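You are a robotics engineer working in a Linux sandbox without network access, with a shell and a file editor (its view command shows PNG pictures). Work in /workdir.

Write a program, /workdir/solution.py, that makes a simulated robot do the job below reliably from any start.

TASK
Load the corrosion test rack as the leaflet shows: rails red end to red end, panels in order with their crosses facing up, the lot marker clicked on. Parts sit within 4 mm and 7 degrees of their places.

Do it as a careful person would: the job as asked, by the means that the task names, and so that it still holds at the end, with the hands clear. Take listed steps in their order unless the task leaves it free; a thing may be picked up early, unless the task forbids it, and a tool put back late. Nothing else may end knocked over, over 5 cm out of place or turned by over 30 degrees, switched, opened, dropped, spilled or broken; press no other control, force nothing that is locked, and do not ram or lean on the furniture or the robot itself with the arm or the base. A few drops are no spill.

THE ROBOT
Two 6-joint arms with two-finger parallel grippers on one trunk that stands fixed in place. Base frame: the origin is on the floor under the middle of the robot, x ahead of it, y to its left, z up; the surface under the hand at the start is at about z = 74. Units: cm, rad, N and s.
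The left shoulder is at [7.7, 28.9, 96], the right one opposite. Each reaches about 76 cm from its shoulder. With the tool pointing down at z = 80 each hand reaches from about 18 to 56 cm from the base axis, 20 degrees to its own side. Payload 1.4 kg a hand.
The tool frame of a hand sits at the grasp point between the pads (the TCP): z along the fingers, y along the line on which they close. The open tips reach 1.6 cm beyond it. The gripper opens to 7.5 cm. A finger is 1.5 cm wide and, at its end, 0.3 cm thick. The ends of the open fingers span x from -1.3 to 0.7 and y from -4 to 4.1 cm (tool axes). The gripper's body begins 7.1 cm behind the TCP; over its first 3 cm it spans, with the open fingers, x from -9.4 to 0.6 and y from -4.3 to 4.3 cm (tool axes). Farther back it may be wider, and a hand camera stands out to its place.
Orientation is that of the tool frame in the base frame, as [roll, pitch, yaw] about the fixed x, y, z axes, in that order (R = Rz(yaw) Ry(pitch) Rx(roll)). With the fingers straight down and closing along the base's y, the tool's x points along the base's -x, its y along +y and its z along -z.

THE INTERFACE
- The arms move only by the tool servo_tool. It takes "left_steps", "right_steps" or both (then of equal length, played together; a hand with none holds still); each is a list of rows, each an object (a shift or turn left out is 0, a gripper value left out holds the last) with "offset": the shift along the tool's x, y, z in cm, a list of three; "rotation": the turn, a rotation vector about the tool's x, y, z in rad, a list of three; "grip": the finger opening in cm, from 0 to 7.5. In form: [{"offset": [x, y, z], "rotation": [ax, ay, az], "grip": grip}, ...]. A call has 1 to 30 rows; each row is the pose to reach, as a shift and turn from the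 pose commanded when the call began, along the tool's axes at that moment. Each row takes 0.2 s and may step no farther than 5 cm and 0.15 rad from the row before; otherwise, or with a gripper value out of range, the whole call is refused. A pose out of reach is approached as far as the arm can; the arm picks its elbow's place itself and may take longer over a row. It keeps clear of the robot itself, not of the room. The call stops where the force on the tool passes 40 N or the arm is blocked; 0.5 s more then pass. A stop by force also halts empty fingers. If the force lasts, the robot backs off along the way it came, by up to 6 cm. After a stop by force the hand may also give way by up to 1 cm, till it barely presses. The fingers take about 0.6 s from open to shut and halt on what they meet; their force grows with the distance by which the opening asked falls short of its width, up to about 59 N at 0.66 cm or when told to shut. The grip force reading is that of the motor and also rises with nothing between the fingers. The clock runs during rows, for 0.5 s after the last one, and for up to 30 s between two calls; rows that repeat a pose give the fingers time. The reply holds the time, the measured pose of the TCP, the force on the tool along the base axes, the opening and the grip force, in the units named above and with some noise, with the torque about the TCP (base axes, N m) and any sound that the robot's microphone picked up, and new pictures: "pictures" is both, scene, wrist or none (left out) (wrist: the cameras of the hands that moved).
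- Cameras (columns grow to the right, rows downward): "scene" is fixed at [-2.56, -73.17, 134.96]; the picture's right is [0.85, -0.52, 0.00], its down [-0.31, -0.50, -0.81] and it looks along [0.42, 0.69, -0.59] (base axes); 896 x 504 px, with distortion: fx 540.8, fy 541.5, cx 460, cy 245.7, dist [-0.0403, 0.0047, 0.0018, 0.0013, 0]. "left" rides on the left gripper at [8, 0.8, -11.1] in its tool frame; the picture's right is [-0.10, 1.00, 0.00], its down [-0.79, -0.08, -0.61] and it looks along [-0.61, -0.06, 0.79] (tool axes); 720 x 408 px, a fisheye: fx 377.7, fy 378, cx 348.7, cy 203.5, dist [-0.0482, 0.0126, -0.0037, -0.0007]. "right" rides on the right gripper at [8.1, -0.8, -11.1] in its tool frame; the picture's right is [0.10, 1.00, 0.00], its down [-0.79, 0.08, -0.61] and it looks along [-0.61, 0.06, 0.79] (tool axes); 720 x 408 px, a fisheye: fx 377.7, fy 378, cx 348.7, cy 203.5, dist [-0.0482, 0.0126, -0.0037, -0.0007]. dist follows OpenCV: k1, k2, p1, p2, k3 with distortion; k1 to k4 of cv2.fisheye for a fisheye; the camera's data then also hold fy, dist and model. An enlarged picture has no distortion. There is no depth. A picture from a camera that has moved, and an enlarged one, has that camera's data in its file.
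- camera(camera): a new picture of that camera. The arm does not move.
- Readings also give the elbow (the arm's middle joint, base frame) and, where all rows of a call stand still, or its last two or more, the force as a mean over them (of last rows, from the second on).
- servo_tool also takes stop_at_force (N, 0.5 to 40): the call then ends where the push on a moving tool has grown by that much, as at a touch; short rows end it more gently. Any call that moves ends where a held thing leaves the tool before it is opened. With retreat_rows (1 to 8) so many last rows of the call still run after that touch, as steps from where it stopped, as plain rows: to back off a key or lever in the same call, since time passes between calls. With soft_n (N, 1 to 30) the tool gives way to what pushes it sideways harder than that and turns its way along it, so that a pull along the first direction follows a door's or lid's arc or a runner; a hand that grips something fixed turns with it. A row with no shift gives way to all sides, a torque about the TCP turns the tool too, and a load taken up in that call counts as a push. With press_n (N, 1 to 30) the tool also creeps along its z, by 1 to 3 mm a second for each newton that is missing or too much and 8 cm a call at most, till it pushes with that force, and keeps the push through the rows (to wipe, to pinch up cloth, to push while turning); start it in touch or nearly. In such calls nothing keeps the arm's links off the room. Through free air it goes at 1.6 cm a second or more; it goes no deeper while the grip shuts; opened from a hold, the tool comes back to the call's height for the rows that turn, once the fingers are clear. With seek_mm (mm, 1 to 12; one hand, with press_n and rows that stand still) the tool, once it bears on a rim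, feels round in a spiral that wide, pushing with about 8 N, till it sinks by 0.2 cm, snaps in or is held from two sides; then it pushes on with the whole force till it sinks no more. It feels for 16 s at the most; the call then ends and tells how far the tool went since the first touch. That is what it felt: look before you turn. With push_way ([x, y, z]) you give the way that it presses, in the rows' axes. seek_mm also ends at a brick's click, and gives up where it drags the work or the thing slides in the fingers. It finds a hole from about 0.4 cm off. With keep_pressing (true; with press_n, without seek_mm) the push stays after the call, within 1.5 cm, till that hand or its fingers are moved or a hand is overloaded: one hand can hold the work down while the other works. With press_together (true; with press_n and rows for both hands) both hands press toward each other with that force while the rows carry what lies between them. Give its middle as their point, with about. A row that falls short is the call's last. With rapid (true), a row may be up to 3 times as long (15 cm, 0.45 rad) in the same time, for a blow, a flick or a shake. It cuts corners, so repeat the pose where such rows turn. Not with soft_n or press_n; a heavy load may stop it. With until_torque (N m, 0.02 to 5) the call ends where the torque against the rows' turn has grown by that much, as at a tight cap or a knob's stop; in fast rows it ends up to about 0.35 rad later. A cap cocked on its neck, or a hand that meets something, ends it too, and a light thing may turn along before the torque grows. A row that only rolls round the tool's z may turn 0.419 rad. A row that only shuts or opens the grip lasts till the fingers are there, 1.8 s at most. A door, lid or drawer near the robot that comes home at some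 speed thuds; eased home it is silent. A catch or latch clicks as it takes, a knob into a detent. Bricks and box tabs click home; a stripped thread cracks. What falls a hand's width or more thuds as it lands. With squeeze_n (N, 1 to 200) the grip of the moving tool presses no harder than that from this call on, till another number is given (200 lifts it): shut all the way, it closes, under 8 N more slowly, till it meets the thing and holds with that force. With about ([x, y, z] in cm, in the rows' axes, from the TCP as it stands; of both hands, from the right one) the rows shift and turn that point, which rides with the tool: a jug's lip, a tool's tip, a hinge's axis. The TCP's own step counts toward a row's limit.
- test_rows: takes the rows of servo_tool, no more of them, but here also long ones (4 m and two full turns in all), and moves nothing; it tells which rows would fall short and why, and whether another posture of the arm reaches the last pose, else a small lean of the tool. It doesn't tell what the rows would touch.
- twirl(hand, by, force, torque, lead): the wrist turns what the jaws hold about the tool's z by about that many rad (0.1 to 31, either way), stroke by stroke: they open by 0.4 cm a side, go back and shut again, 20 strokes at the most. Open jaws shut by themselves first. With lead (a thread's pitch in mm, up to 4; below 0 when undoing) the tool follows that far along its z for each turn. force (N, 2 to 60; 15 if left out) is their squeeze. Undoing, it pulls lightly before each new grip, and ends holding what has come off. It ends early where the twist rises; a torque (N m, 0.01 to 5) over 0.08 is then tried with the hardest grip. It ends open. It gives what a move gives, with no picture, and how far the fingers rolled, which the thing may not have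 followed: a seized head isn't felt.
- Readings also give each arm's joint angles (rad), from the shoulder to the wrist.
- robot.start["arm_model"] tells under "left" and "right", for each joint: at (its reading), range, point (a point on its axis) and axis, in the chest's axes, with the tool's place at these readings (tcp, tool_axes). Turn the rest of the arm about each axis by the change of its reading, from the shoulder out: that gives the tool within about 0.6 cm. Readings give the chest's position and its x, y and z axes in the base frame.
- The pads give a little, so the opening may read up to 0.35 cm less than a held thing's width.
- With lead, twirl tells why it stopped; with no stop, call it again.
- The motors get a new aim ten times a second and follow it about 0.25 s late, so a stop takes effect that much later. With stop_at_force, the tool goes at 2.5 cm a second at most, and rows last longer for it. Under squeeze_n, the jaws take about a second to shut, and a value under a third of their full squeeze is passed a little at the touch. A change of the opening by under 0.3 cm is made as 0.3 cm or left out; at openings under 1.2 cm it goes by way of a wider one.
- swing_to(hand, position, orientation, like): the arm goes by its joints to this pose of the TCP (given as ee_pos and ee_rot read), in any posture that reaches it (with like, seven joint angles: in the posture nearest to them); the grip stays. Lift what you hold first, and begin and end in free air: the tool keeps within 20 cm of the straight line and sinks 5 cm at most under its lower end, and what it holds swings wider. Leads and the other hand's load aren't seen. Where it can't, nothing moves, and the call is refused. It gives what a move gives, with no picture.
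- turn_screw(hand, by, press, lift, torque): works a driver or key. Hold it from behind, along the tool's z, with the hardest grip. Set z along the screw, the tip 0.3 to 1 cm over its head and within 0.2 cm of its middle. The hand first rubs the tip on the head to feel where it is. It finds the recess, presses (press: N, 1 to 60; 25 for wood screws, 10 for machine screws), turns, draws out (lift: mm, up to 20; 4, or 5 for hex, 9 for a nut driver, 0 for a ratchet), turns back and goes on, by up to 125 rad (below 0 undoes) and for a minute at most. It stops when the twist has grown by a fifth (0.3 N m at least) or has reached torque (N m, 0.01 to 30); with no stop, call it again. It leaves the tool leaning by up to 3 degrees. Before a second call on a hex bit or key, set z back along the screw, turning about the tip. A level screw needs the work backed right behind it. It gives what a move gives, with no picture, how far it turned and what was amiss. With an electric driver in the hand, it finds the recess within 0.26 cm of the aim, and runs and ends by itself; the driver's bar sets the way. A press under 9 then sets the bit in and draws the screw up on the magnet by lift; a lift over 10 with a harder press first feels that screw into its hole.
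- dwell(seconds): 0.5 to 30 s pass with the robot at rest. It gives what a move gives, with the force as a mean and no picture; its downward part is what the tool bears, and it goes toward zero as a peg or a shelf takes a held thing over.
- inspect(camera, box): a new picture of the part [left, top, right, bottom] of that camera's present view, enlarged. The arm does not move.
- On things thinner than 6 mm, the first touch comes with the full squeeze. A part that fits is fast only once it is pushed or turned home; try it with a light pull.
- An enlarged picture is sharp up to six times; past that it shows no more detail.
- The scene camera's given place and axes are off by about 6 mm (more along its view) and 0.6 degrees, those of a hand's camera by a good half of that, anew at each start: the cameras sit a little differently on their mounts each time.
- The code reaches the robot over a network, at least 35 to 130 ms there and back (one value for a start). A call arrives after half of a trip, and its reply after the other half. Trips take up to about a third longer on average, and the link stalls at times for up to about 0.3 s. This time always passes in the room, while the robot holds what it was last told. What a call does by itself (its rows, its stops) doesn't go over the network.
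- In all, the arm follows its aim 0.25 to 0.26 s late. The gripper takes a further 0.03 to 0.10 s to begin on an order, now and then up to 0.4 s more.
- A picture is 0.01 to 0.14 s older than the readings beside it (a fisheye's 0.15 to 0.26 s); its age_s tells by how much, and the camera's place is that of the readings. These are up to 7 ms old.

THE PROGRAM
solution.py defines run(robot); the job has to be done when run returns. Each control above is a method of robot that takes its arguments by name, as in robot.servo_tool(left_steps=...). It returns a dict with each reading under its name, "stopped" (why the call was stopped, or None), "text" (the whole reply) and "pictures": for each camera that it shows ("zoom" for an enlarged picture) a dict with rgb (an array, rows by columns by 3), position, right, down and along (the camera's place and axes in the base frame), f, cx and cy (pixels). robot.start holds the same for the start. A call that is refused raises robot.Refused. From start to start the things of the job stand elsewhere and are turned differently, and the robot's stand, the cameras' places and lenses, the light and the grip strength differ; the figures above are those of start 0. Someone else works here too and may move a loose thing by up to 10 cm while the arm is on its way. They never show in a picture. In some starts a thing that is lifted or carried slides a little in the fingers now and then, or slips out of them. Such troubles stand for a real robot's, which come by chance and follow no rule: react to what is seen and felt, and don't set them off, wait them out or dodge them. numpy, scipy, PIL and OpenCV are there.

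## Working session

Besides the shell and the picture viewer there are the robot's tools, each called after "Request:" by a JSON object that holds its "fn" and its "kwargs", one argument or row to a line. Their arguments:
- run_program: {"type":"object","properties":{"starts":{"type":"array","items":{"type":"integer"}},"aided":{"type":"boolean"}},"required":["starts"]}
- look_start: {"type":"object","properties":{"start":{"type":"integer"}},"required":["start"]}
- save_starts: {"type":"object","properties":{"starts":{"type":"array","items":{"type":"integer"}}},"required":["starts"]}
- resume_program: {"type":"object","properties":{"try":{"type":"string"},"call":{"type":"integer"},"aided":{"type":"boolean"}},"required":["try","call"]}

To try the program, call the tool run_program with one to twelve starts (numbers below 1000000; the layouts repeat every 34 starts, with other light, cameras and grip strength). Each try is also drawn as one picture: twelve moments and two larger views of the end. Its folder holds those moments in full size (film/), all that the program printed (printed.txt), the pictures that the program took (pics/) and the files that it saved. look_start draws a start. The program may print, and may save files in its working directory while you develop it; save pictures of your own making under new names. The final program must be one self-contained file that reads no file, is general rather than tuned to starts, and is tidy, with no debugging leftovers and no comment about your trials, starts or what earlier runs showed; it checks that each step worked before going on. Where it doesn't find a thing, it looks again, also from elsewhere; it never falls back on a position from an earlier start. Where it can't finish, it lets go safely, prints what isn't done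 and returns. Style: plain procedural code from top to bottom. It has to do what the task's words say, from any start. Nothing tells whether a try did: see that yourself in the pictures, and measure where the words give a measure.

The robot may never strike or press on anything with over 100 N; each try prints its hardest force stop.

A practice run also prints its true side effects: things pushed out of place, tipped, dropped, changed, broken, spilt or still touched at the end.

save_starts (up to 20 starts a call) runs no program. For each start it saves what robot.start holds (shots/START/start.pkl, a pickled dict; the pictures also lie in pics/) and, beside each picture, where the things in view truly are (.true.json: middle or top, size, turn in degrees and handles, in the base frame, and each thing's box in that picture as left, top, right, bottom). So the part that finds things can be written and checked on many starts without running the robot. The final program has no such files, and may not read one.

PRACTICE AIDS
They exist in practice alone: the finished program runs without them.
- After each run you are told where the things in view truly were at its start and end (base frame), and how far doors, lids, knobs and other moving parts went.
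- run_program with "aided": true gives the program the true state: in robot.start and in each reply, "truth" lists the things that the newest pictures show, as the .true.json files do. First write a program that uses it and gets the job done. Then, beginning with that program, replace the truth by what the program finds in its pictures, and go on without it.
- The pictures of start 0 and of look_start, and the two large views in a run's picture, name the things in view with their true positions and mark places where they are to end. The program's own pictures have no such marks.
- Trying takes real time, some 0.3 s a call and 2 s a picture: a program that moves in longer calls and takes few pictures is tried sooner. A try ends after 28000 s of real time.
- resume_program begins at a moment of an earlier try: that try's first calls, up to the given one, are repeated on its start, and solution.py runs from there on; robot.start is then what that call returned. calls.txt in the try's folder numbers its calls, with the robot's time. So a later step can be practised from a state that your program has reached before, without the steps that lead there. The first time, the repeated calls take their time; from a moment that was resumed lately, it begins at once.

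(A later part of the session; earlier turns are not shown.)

```bash
cd /workdir; cat src/70_plan.py src/20_shapes.py
```

```text
# ---------------------------------------------------------------- choosing grasps

HOVER = 5.5  # how far from a grasp or a seat the straight approach begins
TIP = FINGER[0][0]
HANDOVER_COST, REGRASP_COST = 4.0, 3.0


def grasp_rows(kind):
    """Grasps as: the point gripped, the closing line, the approach, how far the tips pass the point, width and cost."""
    def fan(point, closing, first, second, tilts, depth, width, cost):
        return [(point, sign * closing, np.cos(t) * first + np.sin(t) * second, depth, width, cost + 0.6 * t * t * (kind != 'marker'))
                for t in np.radians(tilts) for sign in (1, -1)]

    rows = []
    if kind == 'base':
        for x in (-4, 0, 4):
            rows += fan((x, 0, 2.5), Y, -Z, X, (-30, -15, 0, 15, 30), 0.75, 6.55, 0.1 * abs(x))
    if kind == 'rail':
        for x in -8.47 + 2.897 * np.arange(7):
            rows += fan((x, 0, 1.95), Y, -Z, X, range(-45, 46, 15), 0.75, 0.8, 0.008 * x * x)
            for side in (1, -1):
                for tilt in range(-40, 41, 20):
                    rows += fan((x - 0.3, 0, 1.5), Z, side * Y, X, [tilt], 0.1 - 0.45 * np.tan(np.radians(abs(tilt))), 3.0, 0.5 + 0.015 * x * x)
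    if kind == 'panel':
        for y in (-1.3, 0, 1.3):
            rows += fan((0, y, 6.4), X, -Z, Y, range(-60, 61, 15), 0.75, 0.3, 0.15 * abs(y))
            rows += fan((0, y, 1.1), X, Z, Y, (-45, 0, 45), 0.75, 0.3, 0.3)
        rows += fan((0, 0, 6.4), Y, -Z, X, range(-60, 61, 15), 0.75, 5.0, 0.7)
        for side in (1, -1):
            rows += fan((0, -1.4 * side, 2), X, side * Y, Z, (-30, 0, 30), 0.75, 0.3, 0.3)
            rows += fan((0, 0, 3.75), Y, side * X, Z, (0,), 0.05, 5.0, 1.2)
            for z, way in ((6.4, -Z), (1.1, Z)):
                for tilt in (0, 20, 28, 35, 42, 50):
                    rows += fan((0, 0, z), Y, side * X, way, [tilt], 0.05 - 0.6 * np.tan(np.radians(tilt)), 5.0, 1.2)
    if kind == 'marker':
        for depth in (0.35, 0.65):
            rows += fan((0, 0, 0.15), Y, -Z, X, [0, 15, 30, 38, 46, 54, 62, 75, 90, 105, 120, 130, 140, 150], depth, 1.8, 0.65 - depth)
        rows += fan((0, 0, 0), Z, X, Y, (-48, -40, -30, -15, 0, 15, 30, 40, 48), 0.3, 2.6, 0.5)
    return rows


def grasps_of(kind):
    def make():
        rows = grasp_rows(kind)
        poses = [from_axes(closing, way, point + (depth - TIP) * way) for point, closing, way, depth, _, _ in rows]
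        return np.array(poses), np.array([row[4] for row in rows]), np.array([row[5] for row in rows])
    return cached(('grasps', kind), make)


def wide_opening(width):
    return min(7.5, width + 1.8)


def release_opening(width):
    return min(7.5, max(width + 0.65, 1.2))


def way_out(pose):
    """The direction in which a thing leaves its place: along its slot, or straight up."""
    return np.where(pose[..., 2:3, 2] > 0.7, pose[..., :3, 2], Z)


def reach_costs(hand, name, poses, grasps, widths, opening):
    """For each pose of a thing and each grasp, the cost of the straight approach; infinite where it is not possible."""
    path = shifted((poses[:, None] @ grasps)[:, :, None], way_out(poses)[:, None, None] * np.array([[0], [2.5], [HOVER]]))
    joints, room = solve(hand, path)
    room, gaps, boxes = room.min(-1), np.full(room.shape[:2], -1.0), obstacles([name])
    near = (room > -0.06) & (path[:, :, 0, 2, 2] < 0)
    room[~near] = -1
    if near.any():
        room[near] = solve(hand, reading_for(hand, path[near]))[1].min(-1)
    for width in set(widths):
        some = (room > 0.035) & (widths == width)
        if some.any():
            gaps[some] = in_parts(lambda part: arm_gaps(hand, part, hand_balls(opening(width)), boxes).min(-1), joints[some])
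    return np.where(gaps > 0.02, 0.07 / np.maximum(room, 0.01) + 0.05 / (np.maximum(gaps, 0) + 0.08), np.inf)


def in_hand_view(points):
    """Whether points, given in the tool frame, show in the hand's camera beside the shut fingers."""
    angle = np.arctan2(8 - points[..., 0], points[..., 2] + 11.1)
    return (angle > 0.17) & ((angle < 0.5) | (np.abs(points[..., 1]) > 2))


def blind_costs(kind, grasps):
    """What it costs that a grasp hides from the camera the corners that go in first, and what lies below them."""
    corners = {'rail': [(-10, 0, 0), (10, 0, 0)], 'panel': [(0, -2.5, 0), (0, 2.5, 0), (0, 0, 0)]}.get(kind)
    return sum(0.75 * ~in_hand_view(apply(inv(grasps), corners - below * Z)).any(1) for below in (0, 3)) if corners else 0


def pick_leans(thing):
    """Ways in which a resting thing may give as the fingers shut on it, each with its cost."""
    upright, leans = abs(thing['pose'][2, 2]) > 0.7, np.array([[0], [-0.1], [0.1], [-0.2], [0.2]])
    if thing['kind'] == 'rail':
        return frame(turn=leans * X) if upright else frame(1.5 * Z, leans / 2 * X) @ frame(-1.5 * Z), 7 * np.abs(leans[:, 0])
    if thing['kind'] == 'marker' and upright:
        return frame(turn=np.arange(8)[:, None] * np.pi / 4 * Z), np.zeros(8)
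    if thing['kind'] == 'marker':
        leans = np.array([[0], [-0.2], [0.2], [-0.4], [0.4], [-0.65], [0.65]])
        return frame(turn=leans * X), 25 * leans[:, 0] ** 2
    return np.eye(4)[None], np.zeros(1)


def clear_on_board(name, poses, gap):
    """Which poses of a thing lie well on the board and clear of all that stands on it."""
    kind = kind_of(name)
    balls = part_balls(kind, np.eye(4))
    feet = [(x, y, 0) for x in (-11.43, 11.43) for y in (-2.42, 2.42)] if kind == 'base' else balls[:, :3]
    standing = [(pose, half) for pose, half in obstacles([name]) if pose[2, 3] + half[2] > BOARD_Z + 0.3]
    on_board = (np.abs(apply(inv(THINGS['board']['pose']) @ poses, feet)[..., :2]) < np.array([16, 35]) - gap).all((1, 2))
    return on_board & (box_gaps(apply(poses, balls[:, :3]), balls[:, 3], standing) > gap)


def free_rests(name, count):
    """Poses in which a part can be put down for a new grip: a panel in an empty slot, other parts on the board."""
    if name in PANELS:
        slots = [seat_pose(other) for other in PANELS[PANELS.index(name):] if not is_seated(other)]
        return THINGS['base']['pose'] @ np.array([slot @ frame(turn=turn * Z) for slot in slots for turn in (0, np.pi)])
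    turn, height = RESTS[kind_of(name)][0]
    tries = RANDOM.uniform((-15, -33, -np.pi), (12, 33, np.pi), (3000, 3))
    poses = THINGS['board']['pose'] @ frame(tries * (1, 1, 0), tries * Z) @ frame(height * Z, turn)
    near = np.minimum(*(norm(poses[:, :2, 3] - arm_axis(hand)[:2], axis=1) for hand in HANDS)) < 50
    return poses[near & clear_on_board(name, poses, 1.2 if name in RAILS else 2.5)][:count]


def seats_of(name):
    """The poses, in the frame of the base, in which a part is rightly placed."""
    if name in RAILS:
        taken = [(inv(THINGS['base']['pose']) @ THINGS[other]['pose'])[1, 3]
                 for other in RAILS if other != name and is_seated(other)]
        return np.array([seat_pose(name, side) for side in (1, -1) if not any(y * side > 0 for y in taken)])
    return seat_pose(name) @ frame(turn=np.arange(24 if name == 'marker' else 1)[:, None] * np.pi / 12 * Z)


def meeting_poses(kind):
    """Poses in which a part might be handed over."""
    def make():
        places = RANDOM.uniform((26, -14, 90), (46, 14, 104), (2500, 3))
        turns = Rotation.from_quat(RANDOM.normal(size=(2500, 4))).as_rotvec()
        return frame(places, turns) @ frame(-shape(kind)['points'].mean(0))
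    return cached(('meetings', kind), make)


def meeting_room(hand, kind, grasps):
    """For each grasp, the meeting poses that a hand reaches with room to spare."""
    tools = grasps @ frame([[[0, 0, 0]], [-HOVER * Z]])
    return in_parts(lambda poses: solve(hand, poses[:, None, None] @ tools)[1].min(1) > 0.15, meeting_poses(kind), 50).T.astype(np.float32)


def hand_gaps(grasps, widths, holder, holder_width):
    """The gap between the holding hand and another that comes in with each of the grasps."""
    held = hand_balls(release_opening(holder_width))
    gaps = np.zeros(len(grasps))
    for width in set(widths):
        balls = hand_balls(wide_opening(width))
        centres = apply(inv(holder) @ grasps[widths == width], balls[:, :3]).astype(np.float32)
        gaps[widths == width] = ball_gaps((centres, balls[:, 3]), (held[:, :3].astype(np.float32), held[:, 3]))
    return gaps


def handover_costs(giver, kind, holds, hold_widths):
    """For each hold of the giver and each grasp of the other hand, the cost of a handover."""
    grasps, widths, _ = grasps_of(kind)
    taker = cached(('room', kind, OTHER[giver]), lambda: meeting_room(OTHER[giver], kind, grasps))
    chances = meeting_room(giver, kind, holds) @ taker.T
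    gaps = np.array([hand_gaps(grasps, widths, hold, width) for hold, width in zip(holds, hold_widths)])
    return np.where((chances > 0) & (gaps > 0.6), HANDOVER_COST + 6 / (chances + 1) + 1 / np.maximum(gaps, 0.6), np.inf)


def meeting_for(giver, name, grasp, width):
    """The best pose of a held part for handing it to the other hand, or None."""
    thing, taker = THINGS[name], OTHER[giver]
    hold, poses = inv(thing['hold']), meeting_poses(thing['kind'])
    for noise in (0.15, 0.08):
        room = np.minimum.reduce([solve(hand, poses @ tool @ frame(-back * Z))[1]
                                  for hand, tool in ((giver, hold), (taker, grasp)) for back in (0, HOVER)])
        best = poses[np.argsort(-room)[:20]]
        poses = moved(np.repeat(best, 15, 0), RANDOM.normal(size=(300, 6)) * noise * [15, 15, 15, 1, 1, 1])
    worth = []
    for pose in best:
        (own_joints, own_room), (joints, room) = solve(giver, pose @ hold), solve(taker, pose @ grasp @ frame([[0, 0, 0], -HOVER * Z]))
        own, other = arm_balls(giver, own_joints, carried_balls(giver)), arm_balls(taker, joints, hand_balls(wide_opening(width)))
        gap = min(arm_gaps(giver, own_joints, carried_balls(giver), obstacles()),
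                  arm_gaps(taker, joints, hand_balls(wide_opening(width)), obstacles()).min(),
                  ball_gaps(other, (own[0][-9:], own[1][-9:])).min(),
                  min(ball_gaps(own, (centres[-9:], other[1][-9:])) for centres in other[0]))
        worth.append(min(own_room, room.min(), 0.1 * (gap - 1.5)))
    return best[np.argmax(worth)] if max(worth) > 0.07 else None


def plan(name, goals, thorough=False):
    """The next step that brings a thing nearer to one of the goal poses, or None.

    Works back from the goal: what each grasp of each hand still costs, with up to three changes of grip."""
    thing = THINGS[name]
    kind, holder = thing['kind'], thing['hand']
    grasps, widths, costs = grasps_of(kind)
    count = len(grasps)
    if not len(goals):
        return None
    if holder:
        grasps, widths, costs = np.concatenate([grasps, [inv(thing['hold'])]]), np.append(widths, thing['width']), np.append(costs, 0)
    placing = {hand: reach_costs(hand, name, goals, grasps, widths, release_opening) + blind_costs(kind, grasps) for hand in HANDS}
    left = {hand: placing[hand].min(0) for hand in HANDS}
    if holder:
        first = {hand: np.where((np.arange(count + 1) == count) & (hand == holder), 0, np.inf)[None] for hand in HANDS}
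        options = [(left[holder][-1], 'place', goals[placing[holder][:, -1].argmin()], None)]
    else:
        leans, lean_costs = pick_leans(thing)
        first = {hand: reach_costs(hand, name, thing['pose'] @ leans, grasps, widths, wide_opening) + lean_costs[:, None] + costs
                 for hand in HANDS}

    def cheapest():
        return np.inf if thorough else min((first[hand] + left[hand]).min() for hand in HANDS)

    rests, handing = None, None
    for changes in (1, 2, 3):
        if cheapest() < 2 + changes * REGRASP_COST or kind == 'base':
            break
        after = dict(left)
        if rests is None:
            rests = free_rests(name, 60)
            resting = {hand: reach_costs(hand, name, rests, grasps, widths, wide_opening) for hand in HANDS} if len(rests) else {}
        for hand in resting:
            onward = np.minimum(*((resting[next_hand] + costs + after[next_hand])[:, :count].min(1) for next_hand in HANDS))
            total = resting[hand] + onward[:, None] + REGRASP_COST + (kind == 'panel') * blind_costs(kind, grasps)
            left[hand] = np.minimum(left[hand], total.min(0))
            if hand == holder:
                options.append((total[:, -1].min(), 'rest', rests[total[:, -1].argmin()], None))
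        if kind != 'marker' and cheapest() > 2 + changes * HANDOVER_COST:
            if handing is None:
                handing = {hand: cached(('handing', kind, hand), lambda: handover_costs(hand, kind, grasps[:count], widths[:count]))
                           for hand in HANDS}
                if holder:
                    handing = {hand: np.vstack([handing[hand], handover_costs(hand, kind, grasps[-1:], widths[-1:])]) for hand in HANDS}
            for hand in HANDS:
                total = handing[hand] + (costs + after[OTHER[hand]])[:count]
                left[hand] = np.minimum(left[hand], total.min(1))
                if hand == holder:
                    options += [(total[-1, k], 'hand over', grasps[k], widths[k]) for k in np.argsort(total[-1])[:12 if thorough else 4]]
    if not holder:
        hand = min(HANDS, key=lambda hand: (first[hand] + left[hand]).min())
        total = first[hand] + left[hand] + RANDOM.uniform(0, 0.05 + 0.4 * STATE['setbacks'], first[hand].shape)
        lean, k = np.unravel_index(total.argmin(), total.shape)
        if np.isfinite(total[lean, k]):
            return dict(do='pick', hand=hand, grasp=grasps[k], lean=leans[lean], width=widths[k], cost=total[lean, k])
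    for cost, action, pose, width in sorted(options, key=lambda option: option[0]) if holder else []:
        if np.isfinite(cost) and action != 'hand over':
            return dict(do=action, hand=holder, goal=pose, cost=cost)
        meeting = meeting_for(holder, name, pose, width) if np.isfinite(cost) else None
        if meeting is not None:
            return dict(do=action, hand=holder, goal=meeting, grasp=pose, width=width, cost=cost)
    return plan(name, goals, True) if holder and not thorough else None


def level(pose):
    return frame((*pose[:2, 3], BOARD_Z), np.arctan2(pose[1, 0], pose[0, 0]) * Z)


def steady_poses():
    """The nearest poses in which the base stands with all its feet on the board."""
    changes = RANDOM.uniform(-1, 1, (4000, 6)) * RANDOM.uniform(0, 1, (4000, 1)) * (10, 10, 0, 0, 0, 0.4)
    changes = changes[np.argsort(norm(changes * (1, 1, 1, 1, 1, 8), axis=1))]
    poses = moved(np.tile(level(THINGS['base']['pose']), (4000, 1, 1)), changes)
    return poses[clear_on_board('base', poses, 0.5)][:5]


def base_is_steady():
    feet = apply(THINGS['base']['pose'], [(x, y, 0) for x in (-11.5, 11.5) for y in (-2.5, 2.5)])
    return (np.abs(feet[:, 2] - ground(feet)) < 0.3).all() and THINGS['base']['pose'][2, 2] > 0.999


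def vantages(hand, target, facing):
    """Tool poses from which the hand's camera has a clear view of a point, best along a given normal."""
    ways = unit(RANDOM.normal(size=(3000, 3)) * (1, 1, 0.4) + 1.2 * Z)
    distances = RANDOM.uniform(20, 45, 3000)
    sideways = unit(np.cross(ways, RANDOM.normal(size=(3000, 3))))
    cameras = frame(target + ways * distances[:, None])
    cameras[:, :3, :3] = np.stack([sideways, np.cross(sideways, ways), -ways], -1)
    tools = cameras @ frame(turn=-0.25 * X) @ inv(ARMS[hand]['mount'])
    joints, room = solve(hand, tools)
    costs = distances / 15 + 1.5 * (1 - np.abs(ways @ facing)) + 0.2 * np.abs(joints[:, 5]) + RANDOM.uniform(0, 0.3, 3000)
    fair = np.nonzero((room > 0.12) & (tools[:, 2, 3] > 88))[0]
    fair = fair[np.argsort(costs[fair])[:150]]
    if len(fair):
        bodies = list(THINGS.values()) + [body for body in robot_bodies() if body['camera'] != hand]
        fair = fair[(free_space(hand, joints[fair]) > 2.5) & (cast(target, ways[fair], bodies)[0] > distances[fair])]
    return tools[fair]


# ---------------------------------------------------------------- shapes
# A shape is a list of convex solids, each with its paint. Base and rail have their red end at -x,
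# a panel has its cross at +x, and the marker has its hole at -z.

LEAN, SAG = np.radians(20), np.radians(2.3)  # of a slot, and of a panel that rests in it beyond that
SLOTS = -7.381 + 2.897 * np.arange(6)  # along a rail, at its top
SLOT_FLOOR, RACK_FLOOR, RACK_TOP, PEG_X = 1.34, 1.55, 3.4, 11.4
PANEL_HOLDERS = ((3, -27), (10, 19), (10, -19), (3, 27), (-4, -19), (-4, 19))  # on the board
RAIL_HOLDERS = (-7.5, 11.5)
FINGER = ((1.46, -0.67, 0.54, 0.0, 0.29), (-1.24, -2.93, 0.65, 0.06, 0.74), (-5.5, -7.24, 0.6, 0.45, 2.5))


def block(x0, x1, y0, y1, z0, z1):
    return [(x, y, z) for x in (x0, x1) for y in (y0, y1) for z in (z0, z1)]


def lathe(x, y, rings, sides=16):
    return [(x + r * np.cos(a), y + r * np.sin(a), z) for r, z in rings for a in np.arange(sides) * 2 * np.pi / sides]


def holder_solids(x, y, outer, inner, height):
    walls = [block(x + s * inner[0], x + s * outer[0], y - outer[1], y + outer[1], 0, height) for s in (-1, 1)]
    walls += [block(x - inner[0], x + inner[0], y + s * inner[1], y + s * outer[1], 0, height) for s in (-1, 1)]
    return [(wall, 'white') for wall in walls]


def board_solids():
    solids = [(block(-16, 16, -35, 35, TABLE_Z - BOARD_Z, 0), 'wood')]
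    for x, y in PANEL_HOLDERS:
        solids += holder_solids(x, y, (0.703, 3.103), (0.178, 2.56), 1.42)
    for x in RAIL_HOLDERS:
        solids += holder_solids(x, 0, (0.882, 10.48), (0.469, 10.07), 0.72)
    return solids


def base_solids():
    low, top, edge = RACK_FLOOR, RACK_TOP, RACK_TOP - 0.15
    teeth = [[(t * y, z) for t in (-1, 1) for y, z in ((1.063, low), (1.063, edge), (0.92, top))]]
    teeth += [[(t * y, z) for y, z in ((3.275, low), (3.275, top), (2.08, top), (1.937, edge), (1.937, low))]
              for t in (-1, 1)]
    solids = [(block(-12.467, 12.467, -3.275, 3.275, 0.95, low), 'grey'),
              (lathe(PEG_X, 0, ((0.4, top), (0.4, 4.3), (0.3, 4.4))), 'grey')]
    for s, paint in ((-1, 'red'), (1, 'grey')):
        solids.append((block(s * 10.067, s * 12.467, -3.275, 3.275, low, top), paint))
        solids += [([(s * x, y, z) for x in (9.186, 10.067) for y, z in tooth], paint) for tooth in teeth]
        solids.append((block(-9.186, 9.186, s * 2.778, s * 3.275, low, top), 'grey'))
        solids += [(lathe(s * 11.43, y, ((0.77, 0), (0.77, 0.95)), 12), 'grey') for y in (-2.42, 2.42)]
    return solids


def rail_solids():
    def wall(slot, side):
        return [(slot + (3 - z) * np.tan(LEAN) + side * half, z) for half, z in ((0.2, SLOT_FLOOR), (0.2, 2.84), (0.33, 3))]

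    starts = [[(-10, SLOT_FLOOR), (-10, 3)]] + [wall(slot, 1) for slot in SLOTS]
    ends = [wall(slot, -1) for slot in SLOTS] + [[(10, SLOT_FLOOR), (10, 3)]]
    teeth = [[(x, y, z) for x, z in start + end for y in (-0.4, 0.4)] for start, end in zip(starts, ends)]
    return [(teeth[0], 'red')] + [(solid, 'white') for solid in teeth[1:] + [block(-10, 10, -0.4, 0.4, 0, SLOT_FLOOR)]]


def finger_solids(opening):
    solids = []
    for s in (-1, 1):
        cuts = [block(x0, x1, s * (opening / 2 + y0), s * (opening / 2 + y1), z, z)[::2] for z, x0, x1, y0, y1 in FINGER]
        solids += [(cuts[0] + cuts[1], 'dark'), (cuts[1] + cuts[2], 'dark')]
    return solids


def palm_solids(opening):
    roots = [block(-9.4, 0.9, s * (opening / 2 - 0.1), s * (opening / 2 + 2.7), -7.2, -5.4) for s in (-1, 1)]
    return [(solid, 'dark') for solid in roots + [block(-9.4, 0.6, -5, 5, -10, -6.7)]]


SOLIDS = {
    'board': board_solids,
    'base': base_solids,
    'rail': rail_solids,
    'fingers': finger_solids,
    'palm': palm_solids,
    'panel': lambda: [(block(-0.15, 0.15, -2.5, 2.5, 0, 7.5), 'coat')],
    'marker': lambda: [(lathe(0, 0, ((0.84, -1.3), (0.9, -1.24), (0.9, 1.24), (0.84, 1.3)), 24), 'orange')],
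    'leaflet': lambda: [([(x + d, y, z) for x, z in ((0, 0), (14.6, 26.5)) for d in (0, 0.2) for y in (-21, 21)], 'paper')],
    'chest': lambda: [(block(-7.7, 17, -43.5, 43.5, 80, 86), 'dark'), (lathe(-5, 0, ((3, 86), (3, 170)), 8), 'dark')],
    'link': lambda length, radius: [(lathe(0, 0, ((radius, -radius), (radius, length + radius)), 8), 'dark')],
}


def shape(kind, *sizes):
    """The solids of a kind of thing as sets of planes, and points along their edges."""
    def make():
        solids, points, ways = [], [], []
        for corners, paint in SOLIDS[kind](*sizes):
            corners = np.array(corners, float)
            hull = ConvexHull(corners)
            same = np.abs(hull.equations[:, None] - hull.equations).max(-1) < 1e-3
            planes = hull.equations[~np.tril(same, -1).any(1)]
            middle = corners.mean(0)
            solids.append(dict(planes=planes, paint=paint, middle=middle, radius=norm(corners - middle, axis=1).max()))
            corners = corners[hull.vertices]
            on = (np.abs(corners @ planes[:, :3].T + planes[:, 3]) < 2e-3).astype(int)
            for a, b in corners[np.argwhere(np.triu(on @ on.T >= 2, 1))]:
                length = norm(b - a)
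                count = max(1, int(length / (0.22 * max(1, np.sqrt(length / 5)))))
                points += [a + (b - a) * (k + 0.5) / count for k in range(count)]
                ways += [(b - a) / length] * count
        return dict(solids=solids, points=np.array(points), ways=np.array(ways))
    return cached(('shape', kind) + sizes, make)


def seat_pose(name, side=1):
    """Where a part belongs, in the frame of the base."""
    if name in RAILS:
        return frame((0, 1.5 * side, RACK_FLOOR))
    if name in PANELS:
        foot = SLOT_FLOOR + 0.05
        return frame((SLOTS[PANELS.index(name)] + (3 - foot) * np.tan(LEAN), 0, RACK_FLOOR + foot), -LEAN * Y)
    return frame((PEG_X, 0, RACK_TOP + 1.3))
```

```bash
cd /workdir; cat src/75_look.py; cat dev/dbg.py dev/ed.py lg ev sm
```

```text
# ---------------------------------------------------------------- looking

LOOKOUTS = [(x, y, 3) for x, y in ((0, -22), (0, 22), (0, 0), (-14, -35), (-14, 35), (14, -25), (14, 25), (-16, 0))]  # on the board


def new_view(camera, picture=None):
    """A view, with the pose that its camera is expected to have."""
    picture = picture or STATE['robot'].camera(camera=camera)['pictures'][camera]
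    if camera == 'scene':
        return make_view(camera, picture, STATE['scene']['pose'] if 'scene' in STATE else given_pose(picture))
    return make_view(camera, picture, tool_pose(camera) @ ARMS[camera]['mount'])


def calibrate(hand):
    """Finds how the camera truly sits on a hand, from where it shows the fingers."""
    doubt = doubt_of(0.25, 0.003)
    for opening in (2.5, 7.5):
        set_grip(hand, opening, 3)
        view = new_view(hand)
        fingers = [body for body in view['robot'] if body['name'] == hand + ' fingers']
        motion, found, _, left = fit([view], fingers, view['pose'][:3, 3], doubt)
        if found[0] > 0.4:
            ARMS[hand]['mount'], doubt = inv(motion @ tool_pose(hand)) @ view['pose'], 2 * left
        log('mount', hand, opening, found, ARMS[hand]['mount'][:3, 3])  #DBG
    ARMS[hand]['order'] = ARMS[hand]['read']
    return dict(view, pose=tool_pose(hand) @ ARMS[hand]['mount'])


def locate(view):
    """Corrects a view by the things that stand still; a hand's view so tells where that hand truly is."""
    camera = view['camera']
    if camera == 'scene':
        doubt, pivot = doubt_of(0.05, 0.001) if STATE['scene']['located'] else doubt_of(0.8, 0.012), None
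    else:
        doubt, pivot = reading_doubt(camera), tool_pose(camera)[:3, 3]
    for still, widening in ((None, 1), ([THINGS['board']], 2), (None, 9)):
        trial = dict(view, robot=[dict(body) for body in view['robot']])
        match = align_camera(trial, widening * doubt, pivot, still)
        log(' locate', camera, match, change_of(tool_pose(camera), trial['pose'] @ inv(ARMS[camera]['mount'])) * [1, 1, 1, 57, 57, 57] if camera in ARMS else '')  #DBG
        if match > 0.5:
            view.update(trial, located=True)
            if camera == 'scene':
                STATE['scene'] = view
            else:
                learn_error(camera, view['pose'] @ inv(ARMS[camera]['mount']))
            return True
    return False


def look(camera):
    view = new_view(camera)
    locate(view)
    snap('look', view)  #DBG
    return view


def close_up(view, point, radius):
    """An enlarged view of a point, from a camera that has not moved since the given view; none if it is out of sight."""
    pixel = project(view, point[None])[0]
    if not inside(view, pixel, 10):
        return []
    half = np.clip(radius * view['focal'][0] / norm(point - view['pose'][:3, 3]), 55, 190)
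    pixel = np.clip(pixel, half + 1, view['size'] - half - 1)
    picture = STATE['robot'].inspect(camera=view['camera'], box=[int(v) for v in (*pixel - half, *pixel + half)])['pictures']['zoom']
    zoom = make_view(view['camera'], picture, view['pose'] @ inv(view['given']) @ given_pose(picture))
    trial = dict(zoom, camera=None)
    match = align_camera(trial, doubt_of(0.12, 0.001), point)
    log(' zoom', view['camera'], match, (trial['pose'] @ inv(zoom['pose']) @ frame(point))[:3, 3] - point)  #DBG
    zoom.update(pose=trial['pose'] if match > 0.5 else zoom['pose'], located=match > 0.5 or view['located'])
    snap('zoom', zoom)  #DBG
    return [zoom]


def believe(views, thing, narrow, wide, margin=0.07):
    """Takes on the better of two fits, each given as a share of edges, a count of points and a pose.

    Tells whether the thing is there, or None where the views show too little of it."""
    edges, points, pose = narrow
    if wide[0] > edges + margin and wide[1] > 40:
        shown = sum(len(visible_edges(view, [dict(thing, pose=wide[2])])[0]) for view in views)
        before = sum(len(visible_edges(view, [thing])[0]) for view in views)
        if (wide[0] - 0.3) * min(shown / max(before, 1), 1) > edges - 0.3 + margin:
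            edges, points, pose = wide
    colours, count = paint_share(views, dict(thing, pose=pose))
    log('  match', thing['name'], 'edges', narrow[0], wide[0], points, 'colours', colours, count, change_of(thing['pose'], pose) * [1, 1, 1, 57, 57, 57])  #DBG
    if edges > 0.6 or (edges > 0.48 and (colours > 0.3 or count < 20)):
        thing['pose'] = pose
        return True
    return False if points > 40 else None


def spread_of(thing, doubt):
    """How far a part's corners may be off within a doubt."""
    return np.sqrt(np.trace(doubt[:3, :3]) + np.trace(doubt[3:, 3:]) * {'marker': 0.2, 'panel': 4}.get(thing['kind'], 3) ** 2)


def examine(name, views):
    """Refines the pose of a thing at rest, and tells whether it is still about there."""
    thing, fits = THINGS[name], []
    flat = name == 'base' and base_is_steady()
    for shift, tilt in ((0.12, 0.003), (0.5, 0.003 if flat else 0.03)):
        trial = dict(thing)
        match = adjust(views, trial, shift, shift / {'marker': 1.5, 'panel': 4}.get(thing['kind'], 10), tilt)
        fits.append((*match, level(trial['pose']) if flat else trial['pose']))
    there = believe(views, thing, *fits)
    carry_along()
    return there


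def notice_changes(view):
    """Checks that a view does not show bare ground where a loose thing should be."""
    for name, thing in list(THINGS.items()):
        if view['located'] and name not in ('board', 'leaflet') and not thing['hand'] and not thing['seated']:
            pixels, seen = showing(view, thing, *spots_of(thing)[:2])
            bare = sample(painted(view, 'wood') | painted(view, 'table') & (name != 'blue'), pixels[seen])
            if bare.sum() > max(15, 0.6 * len(bare)) and examine(name, [view]) is False:
                lose(name)


def between_pads(hold, grasp):
    """The nearest hold that the pads allow: a part can only slide and swing between them."""
    slip = hold @ grasp
    return frame(slip[:3, 3] * (1, 0, 1), turn_of(slip) * Y) @ inv(grasp)


def check_hold(name, views):
    """Refines how a part sits in the fingers, and tells whether the views showed that well."""
    thing, fits = THINGS[name], []
    tool = tool_pose(thing['hand'])
    start = dict(thing, pose=tool @ between_pads(thing['hold'], thing['grasp']))
    for slide, swing in ((0.06, 0.01), (0.5, 0.15)):
        doubt = doubt_of(np.array([slide, 0.03, slide]), np.array([0.005, swing, 0.005]), tool)
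        motion, found, counts, left = fit(views, [start], apply(tool, [(0, 0, 1)])[0], doubt)
        fits.append((found[0] * min(1, counts[0] / 15), counts[0], motion @ start['pose']))
    there = believe(views, thing, *fits, 0.07 if spread_of(thing, left) < 0.2 else 0.25)
    thing['hold'] = inv(tool) @ thing['pose']
    log('  hold', name, change_of(np.eye(4), thing['hold'] @ thing['grasp']) * [1, 1, 1, 57, 57, 57], 'spread', spread_of(thing, left), len(views))  #DBG
    accuracy(name)  #DBG
    return bool(there) and spread_of(thing, left) < 0.15


def park(hand):
    """Takes an arm out of the way, to its side or behind, whichever hides less from the scene camera."""
    side, eye = SIDE[hand], STATE['scene']['pose'][:3, 3]
    goals = frame([(20, 55 * side, 98), (-7, 53 * side, 99)], np.outer([1.0, 2.1], side * Z)) @ frame(turn=np.pi * Y)
    rays = unit(apply(THINGS['board']['pose'], [(x, y, 3) for x in range(-18, 19, 6) for y in range(-36, 37, 6)]) - eye)
    centres, radii = arm_balls(hand, solve(hand, goals)[0], hand_balls(2))
    hidden = (norm(np.cross(centres[:, :, None] - eye, rays), axis=-1) < radii[:, None] + 3).any(1).mean(1)
    goal = goals[np.argmin(hidden + [0, 0.03])]
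    if apart(tool_pose(hand), goal)[0] > 4:
        travel(hand, goal)


def look_at(point, facing=Z):
    """A view of a point from a free hand, if one can get there."""
    for hand in sorted(HANDS, key=lambda hand: norm(arm_axis(hand) - point)):
        if not load_of(hand):
            if not load_of(OTHER[hand]) and norm(tool_pose(OTHER[hand])[:3, 3] - point) < 35:
                park(OTHER[hand])
            if any(try_travel(hand, goal) for goal in vantages(hand, point, facing)[:12:3]):
                return [look(hand)]
    return []


def side_views(thing):
    """An enlarged view of a part, from a free hand that faces it."""
    facing = tool_pose(thing['hand'])[:3, 1] if thing['hand'] and thing['kind'] == 'rail' else thing['pose'][:3, 0]
    size = np.ptp(thing['shape']['points'], axis=0).max() / 2 + 6
    return [zoom for view in look_at(middle_of(thing), facing) if view['located'] for zoom in close_up(view, middle_of(thing) - 2 * Z, size)]


def missing():
    return [name for name in ('base',) + RAILS + ('marker',) + PANELS if name not in THINGS]


def spot_missing(views):
    views = [view for view in views if view['located']]
    lost = STATE.get('lost')
    if views and lost and lost['name'] in missing() and not lost['hand']:
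        THINGS[lost['name']] = lost
        if not examine(lost['name'], views):
            del THINGS[lost['name']]
        elif lost['kind'] != 'base':
            fit_at_rest(sharpest_first(views, lost), lost)
        carry_along()
    if views:
        spot_in_holders(views)
        for name in missing():
            spot(name, views)
        carry_along()


def search():
    """Looks for the things that are missing, from ever more places."""
    places = list(apply(THINGS['board']['pose'], LOOKOUTS))
    if 'lost' in STATE:
        near = middle_of(STATE['lost']) * (1, 1, 0) + places[0] * Z
        places = [near] + sorted(places, key=lambda place: norm(place - near))
    for hand in HANDS:
        park(hand)
    scene = look('scene')
    for place in places:
        if missing():
            log('search', missing(), place)  #DBG
            spot_missing(close_up(scene, place, 18) + look_at(place) + [scene])
    STATE['last seen'] = []
    if missing():
        raise Stuck('cannot find: ' + ', '.join(missing()))


def make_sure_of(name, visits):
    """Looks more closely until it is plain which way round a panel or the marker lies."""
    thing = THINGS[name]
    for visit in range(visits + 1):
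        if not thing['sure'] and thing['kind'] in ('panel', 'marker'):
            views = side_views(thing) if visit else close_up(STATE['scene'], middle_of(thing), 5)
            if views and (check_hold(name, views) if thing['hand'] else examine(name, views)):
                read_marks(views, thing)


def survey(robot):
    """Gets to know the arms and finds the board, the leaflet and the parts."""
    STATE.update(robot=robot, setbacks=0)
    for hand in HANDS:
        ARMS[hand] = dict(normal=np.eye(22), sum=np.zeros(22), model=np.zeros(22), fix=np.eye(4), rest=np.zeros(6))
    note(robot.start)
    for hand, arm in ARMS.items():
        arm['mount'] = inv(arm['read']) @ given_pose(robot.start['pictures'][hand])
    views = [new_view('scene', robot.start['pictures']['scene'])] + [calibrate(hand) for hand in HANDS]
    others = [(28, 32, 103), (22, 48, 103), (32, 14, 105)]
    while not spot_board(views):
        if not others:
            raise Stuck('cannot find the board')
        x, y, z = others.pop(0)
        for hand in HANDS:
            travel(hand, frame((x, y * SIDE[hand], z), (np.pi - 0.25) * Y))
        views = [new_view(camera) for camera in ('scene',) + HANDS]
    STATE['scene'] = views[0]
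    views = [view for view in views if locate(view)]
    spot_leaflet(views)
    for hand in HANDS:
        park(hand)
    views = [view for view in views if view['fisheye']] + [look('scene')]
    views += [zoom for place in apply(THINGS['board']['pose'], LOOKOUTS[:3]) for zoom in close_up(views[-1], place, 18)]
    spot_missing(views)
    for name in ORDER:
        if name in THINGS:
            read_marks(views, THINGS[name])
            make_sure_of(name, 0)
import pickle as _pk, time as _tm
np.set_printoptions(precision=2, suppress=True, linewidth=200)
_LOG = {}
def log(*a, reply=None):
    if 'f' not in _LOG: _LOG['f'] = open('log.txt', 'a'); _LOG['n'] = 0
    if reply is not None:
        _LOG['t'] = reply.get('time', _LOG.get('t', 0))
        extra = [l for l in reply.get('text', '').split('\n') if l.split(':')[0].replace('left_', '').replace('right_', '') not in ('time', 'ee_pos', 'ee_rot', 'wrist_force', 'wrist_torque', 'opening', 'gripper_force', 'joint angles', 'elbow', 'chest position', 'chest axes', 'mean force', '') and 'joints allow' not in l]
        if extra: a = a + ('TEXT', ' | '.join(extra)[:400])
    print('%6.1f' % _LOG.get('t', 0), *[round(float(x), 2) if isinstance(x, (float, np.floating)) else x for x in a], file=_LOG['f'], flush=True)
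def snap(tag, view):
    _LOG['n'] = _LOG.get('n', 0) + 1
    im = view['rgb'][:, :, ::-1].copy()
    st = RANDOM.bit_generator.state
    for movers, col in (([t for t in THINGS.values() if not t['hand']], (0, 255, 0)), ([t for t in THINGS.values() if t['hand']], (255, 0, 255))):
        if movers:
            for u in project(view, visible_edges(view, movers)[0]): cv2.circle(im, (int(u[0] * 16 + .5), int(u[1] * 16 + .5)), 8, col, -1, cv2.LINE_AA, 4)
    cv2.imwrite('s%03d.jpg' % _LOG['n'], im)
    strip = lambda d: {k: v for k, v in d.items() if k not in ('shape', 'smooth', 'maps', 'colours', 'robot', 'rgb')}
    _pk.dump(dict(arms=ARMS, state={k: (strip(v) if k == 'scene' else v) for k, v in STATE.items() if k != 'robot'}, things={n: strip(t) for n, t in THINGS.items()}, view=strip(view), png=cv2.imencode('.png', view['rgb'])[1]), open('s%03d.pkl' % _LOG['n'], 'wb'))
    log(' snap', _LOG['n'], tag, view['camera'], 'cpu', _tm.process_time(), 'wall', _tm.time() - _LOG.setdefault('w', _tm.time()))
def report():
    for n, t in THINGS.items(): log('THING', n, middle_of(t), turn_of(t['pose']) * 57.3, t['sure'], t['votes'])
def accuracy(name):
    T = _LOG.get('truth')
    if not T or 'base' not in THINGS or name == 'base': return
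    t = THINGS[name]
    mid = lambda t: apply(t['pose'], [(t['shape']['points'].min(0) + t['shape']['points'].max(0)) / 2])[0]
    key = 'rail' if name in RAILS else name + ' ' if name in PANELS else name
    c = [np.array(x['centre']) for x in T if key in x['name'] and 'plug' not in x['name'] and 'lead' not in x['name']]
    b = [np.array(x['centre']) for x in T if 'rack base' in x['name']]
    if c and b:
        c = min(c, key=lambda p: norm(p - mid(t)))
        err = (mid(t) - mid(THINGS['base']) - 0.05 * Z) - (c - b[0])
        log('  ACC', name, err, 'tool', err @ tool_pose(t['hand'])[:3, :3], 'baseerr', mid(THINGS['base']) - b[0])
class _Robot:
    def __init__(self, r): self._r = r; self.start = r.start; self.Refused = r.Refused
    def __getattr__(self, k):
        def call(**a):
            r = getattr(self._r, k)(**a)
            if k == 'camera' and r.get('truth'): _LOG['truth'] = r['truth']['things'] if isinstance(r['truth'], dict) else r['truth']
            return r
        return call
_run = run
def run(robot):
    import resource
    try: _run(_Robot(robot))
    finally: log('RSS', resource.getrusage(resource.RUSAGE_SELF).ru_maxrss // 1024, 'cpu', _tm.process_time())
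def sub(f,a,b):
    f='/workdir/src/'+[n for n in __import__('os').listdir('/workdir/src') if n.startswith(f)][0]
    s=open(f).read();assert s.count(a)==1,(f,s.count(a),a);open(f,'w').write(s.replace(a,b))
def func(f,name,new):
    import re
    f='/workdir/src/'+[n for n in __import__('os').listdir('/workdir/src') if n.startswith(f)][0]
    s=open(f).read();m=re.search(r'^def %s\(.*?(?=^\S|\Z)'%name,s[:0]+s,re.S|re.M)
    a=m.start();m2=re.search(r'^\S',s[a+4:][s[a+4:].index('\n'):],re.M)
    b=a+4+s[a+4:].index('\n')+m2.start() if m2 else len(s)
    open(f,'w').write(s[:a]+(new.strip('\n')+('\n\n\n' if m2 else '\n') if new else '')+s[b:])
#!/bin/bash
# lg run pattern
grep -h "${2:-STEP\|SET\|inserted\|seat check\|TEXT\|closing}" /workdir/runs/$1*/log.txt | cut -c1-${3:-150}
#!/usr/bin/env python3
# ev RUN S [n] [which...]: the n log lines before each setback
import sys,re,glob
L=[re.sub(r' cpu.*','',l.rstrip()) for l in open(glob.glob('/workdir/runs/%s_start%s/log.txt'%(sys.argv[1],sys.argv[2]))[0])]
L=[l for l in L if re.search('STEP|SETBACK|match (?!base)|hold |ACC|stage|inserted|snap|seat check|TEXT|closing|search|guess',l)]
n=int(sys.argv[3]) if len(sys.argv)>3 else 12;k=0
for i,l in enumerate(L):
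    if 'SETBACK' in l:
        if len(sys.argv)<5 or str(k) in sys.argv[4:]:
            out=[]
            for x in L[max(0,i-n):i+1]:
                x=re.sub(r' +',' ',x.strip());x=re.sub(r' baseerr.*| colours [\d.]+ \d+','',x)
                if ' snap ' in x:out.append('%s s%s%s'%(x.split()[0],x.split()[2],x.split()[4][0]+'z'*('zoom' in x)))
                else:out.append('  '+x.split(' ',1)[1][:150 if 'TEXT' not in x else 260])
            print('\n'.join(out),'\n')
        k+=1
#!/usr/bin/env python3
import sys,glob,cv2,os
import numpy as np
ims=[]
for a in sys.argv[2:]:
    s_,n=a.split(':');d=glob.glob('/workdir/runs/%s_start%s'%(sys.argv[1],s_))[0]
    im=cv2.imread('%s/s%03d.jpg'%(d,int(n)));s=408/im.shape[0];im=cv2.resize(im,None,fx=s,fy=s,interpolation=cv2.INTER_AREA)[:,:720]
    im=np.pad(im,((0,408-im.shape[0]),(0,720-im.shape[1]),(0,0)));cv2.putText(im,a,(5,20),0,.7,(0,0,255),2);ims.append(im)
if len(ims)%2 and len(ims)>1:ims.append(0*ims[0])
if os.path.exists('/workdir/my/m.png'):os.remove('/workdir/my/m.png')
cv2.imwrite('/workdir/my/m.png',np.vstack([np.hstack(ims[k:k+2]) for k in range(0,len(ims),2)]))
```

```bash
cd /workdir; cat dev/rs.py dev/x21.py dev/ld.py; sed -n 1,40p dev/t14.py; ./lg 020_start34 'STEP\|SETBACK\|snap' 110 | tail -32; ./lg 020_start46 'STEP\|SETBACK\|search' 140 | tail -14
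```

```text
def restore(robot, run, n):
    import glob
    d = _pk.load(open(glob.glob(f'/workdir/runs/{run}*/s{n:03d}.pkl')[0], 'rb'))
    ARMS.clear(); ARMS.update(d['arms']); THINGS.clear(); STATE.update(d.get('state', {})); STATE.update(robot=robot, setbacks=0)
    for k, t in d['things'].items(): THINGS[k] = dict(t, shape=shape(t['kind']))
def run(robot):
    run_, n = {601: ('018_start7', 127), 711: ('018_start14', 149), 608: ('018_start4', 131)}[int(robot.start['time'])]
    restore(robot, run_, n); note(robot.start)
    hand, name = 'right', 'marker'; thing = THINGS[name]
    target = THINGS['base']['pose'] @ seat_pose(name)
    def say(tag, r):
        print(tag, round(r['time'], 1), (thing['pose'] - target)[:3, 3], thing['pose'][:3, 2], 'F', ARMS[hand]['force'], [l for l in r['text'].split('\n') if l.split(':')[0].replace('left_', '').replace('right_', '') not in ('time', 'ee_pos', 'ee_rot', 'wrist_force', 'wrist_torque', 'opening', 'gripper_force', 'joint angles', 'elbow', 'chest position', 'chest axes', 'mean force', '')])
    r = move_line(hand, shifted(tool_pose(hand), -0.4 * Z), 0.2, share=0); say('down', r)
    way = (-Z @ tool_pose(hand)[:3, :3]).tolist()
    r = note(robot.servo_tool(right_steps=[{}] * 5, press_n=12, seek_mm=3, push_way=way)); say('seek', r)
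    r = note(robot.servo_tool(right_steps=[{}] * 3)); say('still', r)
    v = look(hand); check_hold(name, [v]); print('seen', (thing['pose'] - target)[:3, 3], thing['pose'][:3, 2])
exec(open('/workdir/dev/lib.py').read())
def load_snap(run,n):
    d=pickle.load(open(glob.glob(f'/workdir/runs/{run}*/s{n:03d}.pkl')[0],'rb'))
    ARMS.clear();ARMS.update(d['arms']);THINGS.clear();STATE['setbacks']=0
    for k,t in d['things'].items():THINGS[k]=dict(t,shape=shape(t['kind']))
    v=d['view'];v['rgb']=cv2.imdecode(d['png'],1);v.update(smooth=cv2.GaussianBlur(v['rgb'].astype(np.float32),(0,0),.7),maps={},robot=robot_bodies())
    return v
exec(open('/workdir/dev/lib.py').read())
def prep(s,name):
    st=pickle.load(open(f'shots/{s}/start.pkl','rb'));setup(st);STATE['setbacks']=0
    for n,t in load_truth(s).items():THINGS[n]=new_thing(n,t['pose'])
    if not base_is_steady():THINGS['base']['pose']=steady_poses()[0]
    for n in ORDER[:ORDER.index(name)]:
        THINGS[n].update(pose=THINGS['base']['pose']@seats_of(n)[0],seated=True)
def ev(hand,name,tools,opening,way=Z):
    path=shifted(tools[:,None],way*np.array([[0],[2.5],[HOVER]]))
    j,room=solve(hand,path);room=room.min(-1);gaps=np.full(len(room),-9.)
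    ok=room>-0.05
    if ok.any():gaps[ok]=in_parts(lambda p:arm_gaps(hand,p,hand_balls(opening),obstacles([name])).min(-1),j[ok])
    return room,gaps
def sample_tools(point,N,depth,closing=None,maxtilt=1.5):
    w=unit(RANDOM.normal(size=(N*3,3)));w=w[w[:,2]<-np.cos(maxtilt)][:N]
    y=unit(np.cross(w,Z)*RANDOM.choice([-1,1],(len(w),1))+0.5*np.cross(w,RANDOM.normal(size=(len(w),3))))
    T=frame(point+(depth-TIP)*w);T[:,:3,:3]=np.stack([np.cross(y,w),y,w],-1);return T
if __name__=='__main__':
  for s in map(int,sys.argv[1:]):
    prep(s,'marker');m=THINGS['marker']['pose'];print('==',s,m[:3,3],'axis',m[:3,2])
    for hand in HANDS:
        T=sample_tools(m[:3,3],30000,.35);room,gaps=ev(hand,'marker',T,3.2)
        ok=(room>.035)&(gaps>.02);print(hand,ok.sum(),'room>0',(room>.035).sum(),'best gap',gaps[room>.035].max() if (room>.035).any() else None,'best room',room.max())
        if ok.any():
            yaw=np.degrees(np.arcsin(np.abs(T[ok,:3,1]@m[:3,2])));roll=np.degrees(np.arcsin(np.abs(T[ok,2,1])));tilt=np.degrees(np.arccos(-T[ok,2,2]))
            print(np.histogram2d(roll,yaw,[[0,3,8,15,30],[0,5,15,25,40,50,65,75,85,90]])[0].astype(int));print('tilt',np.percentile(tilt,[0,50,100]))
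  19.8  snap 1 look scene cpu 3.75 wall -0.0
  19.8  snap 2 zoom scene cpu 3.94 wall 1.6
  19.8  snap 3 zoom scene cpu 4.1 wall 3.05
  19.8  snap 4 zoom scene cpu 4.31 wall 4.6
  19.8 STEP first rail pick right 8.41 3.0 [ 0.64 -0.77  0.    1.7   1.33  1.5 ]
  63.3  snap 5 look right cpu 33.91 wall 94.26
  65.4  snap 6 look right cpu 34.19 wall 97.83
  71.3  snap 7 look right cpu 34.52 wall 105.13
  77.5  snap 8 look right cpu 34.82 wall 117.42
  77.5 STEP first rail hand over right 6.76 0.8 [ 0.26  0.   -0.97 -8.65  0.    2.64]
  85.5  snap 9 look right cpu 36.79 wall 134.52
  92.0  snap 10 meet left cpu 37.19 wall 146.53
  99.3  snap 11 meet left cpu 37.45 wall 158.65
 106.5  snap 12 meet left cpu 37.7 wall 170.19
 113.6 SETBACK no clear way for the right hand
 116.8 STEP first rail place left 0.44 None 
 116.8 SETBACK no clear way for the right hand
 116.8 STEP first rail place left 0.44 None 
 116.8 SETBACK no clear way for the right hand
 116.8 STEP first rail place left 0.44 None 
 116.8 SETBACK no clear way for the right hand
 116.8 STEP first rail place left 0.44 None 
 116.8 SETBACK no clear way for the right hand
 116.8 STEP first rail place left 0.44 None 
 116.8 SETBACK no clear way for the right hand
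 116.8 STEP first rail place left 0.44 None 
 116.8 SETBACK no clear way for the right hand
 116.8 STEP first rail place left 0.44 None 
 116.8 SETBACK no clear way for the right hand
 124.7  snap 13 look left cpu 44.99 wall 210.22
 391.8 STEP yellow place right 0.17 None 
 414.7 STEP green pick left 0.47 0.3 [ 0.    0.5  -0.87  0.   -0.35  7.01]
 444.1 STEP green place left 0.17 None 
 502.7 SETBACK there is no way to bring the marker to its place
 510.4 search ['marker'] [ 20.05 -18.87  78.2 ]
 527.1 SETBACK there is no way to bring the marker to its place
 536.9 search ['marker'] [ 20.2  -18.01  78.2 ]
 554.6 SETBACK there is no way to bring the marker to its place
 562.0 search ['marker'] [ 20.18 -17.65  78.2 ]
 584.3 SETBACK there is no way to bring the marker to its place
 591.0 search ['marker'] [ 20.25 -17.96  78.2 ]
 605.7 STEP marker pick left 1.6 1.8 [ 0.88  0.   -0.47 -0.98  0.    0.67]
 639.8 STEP marker place left 0.37 None 
 661.6 STEP press right 3 0.31
```

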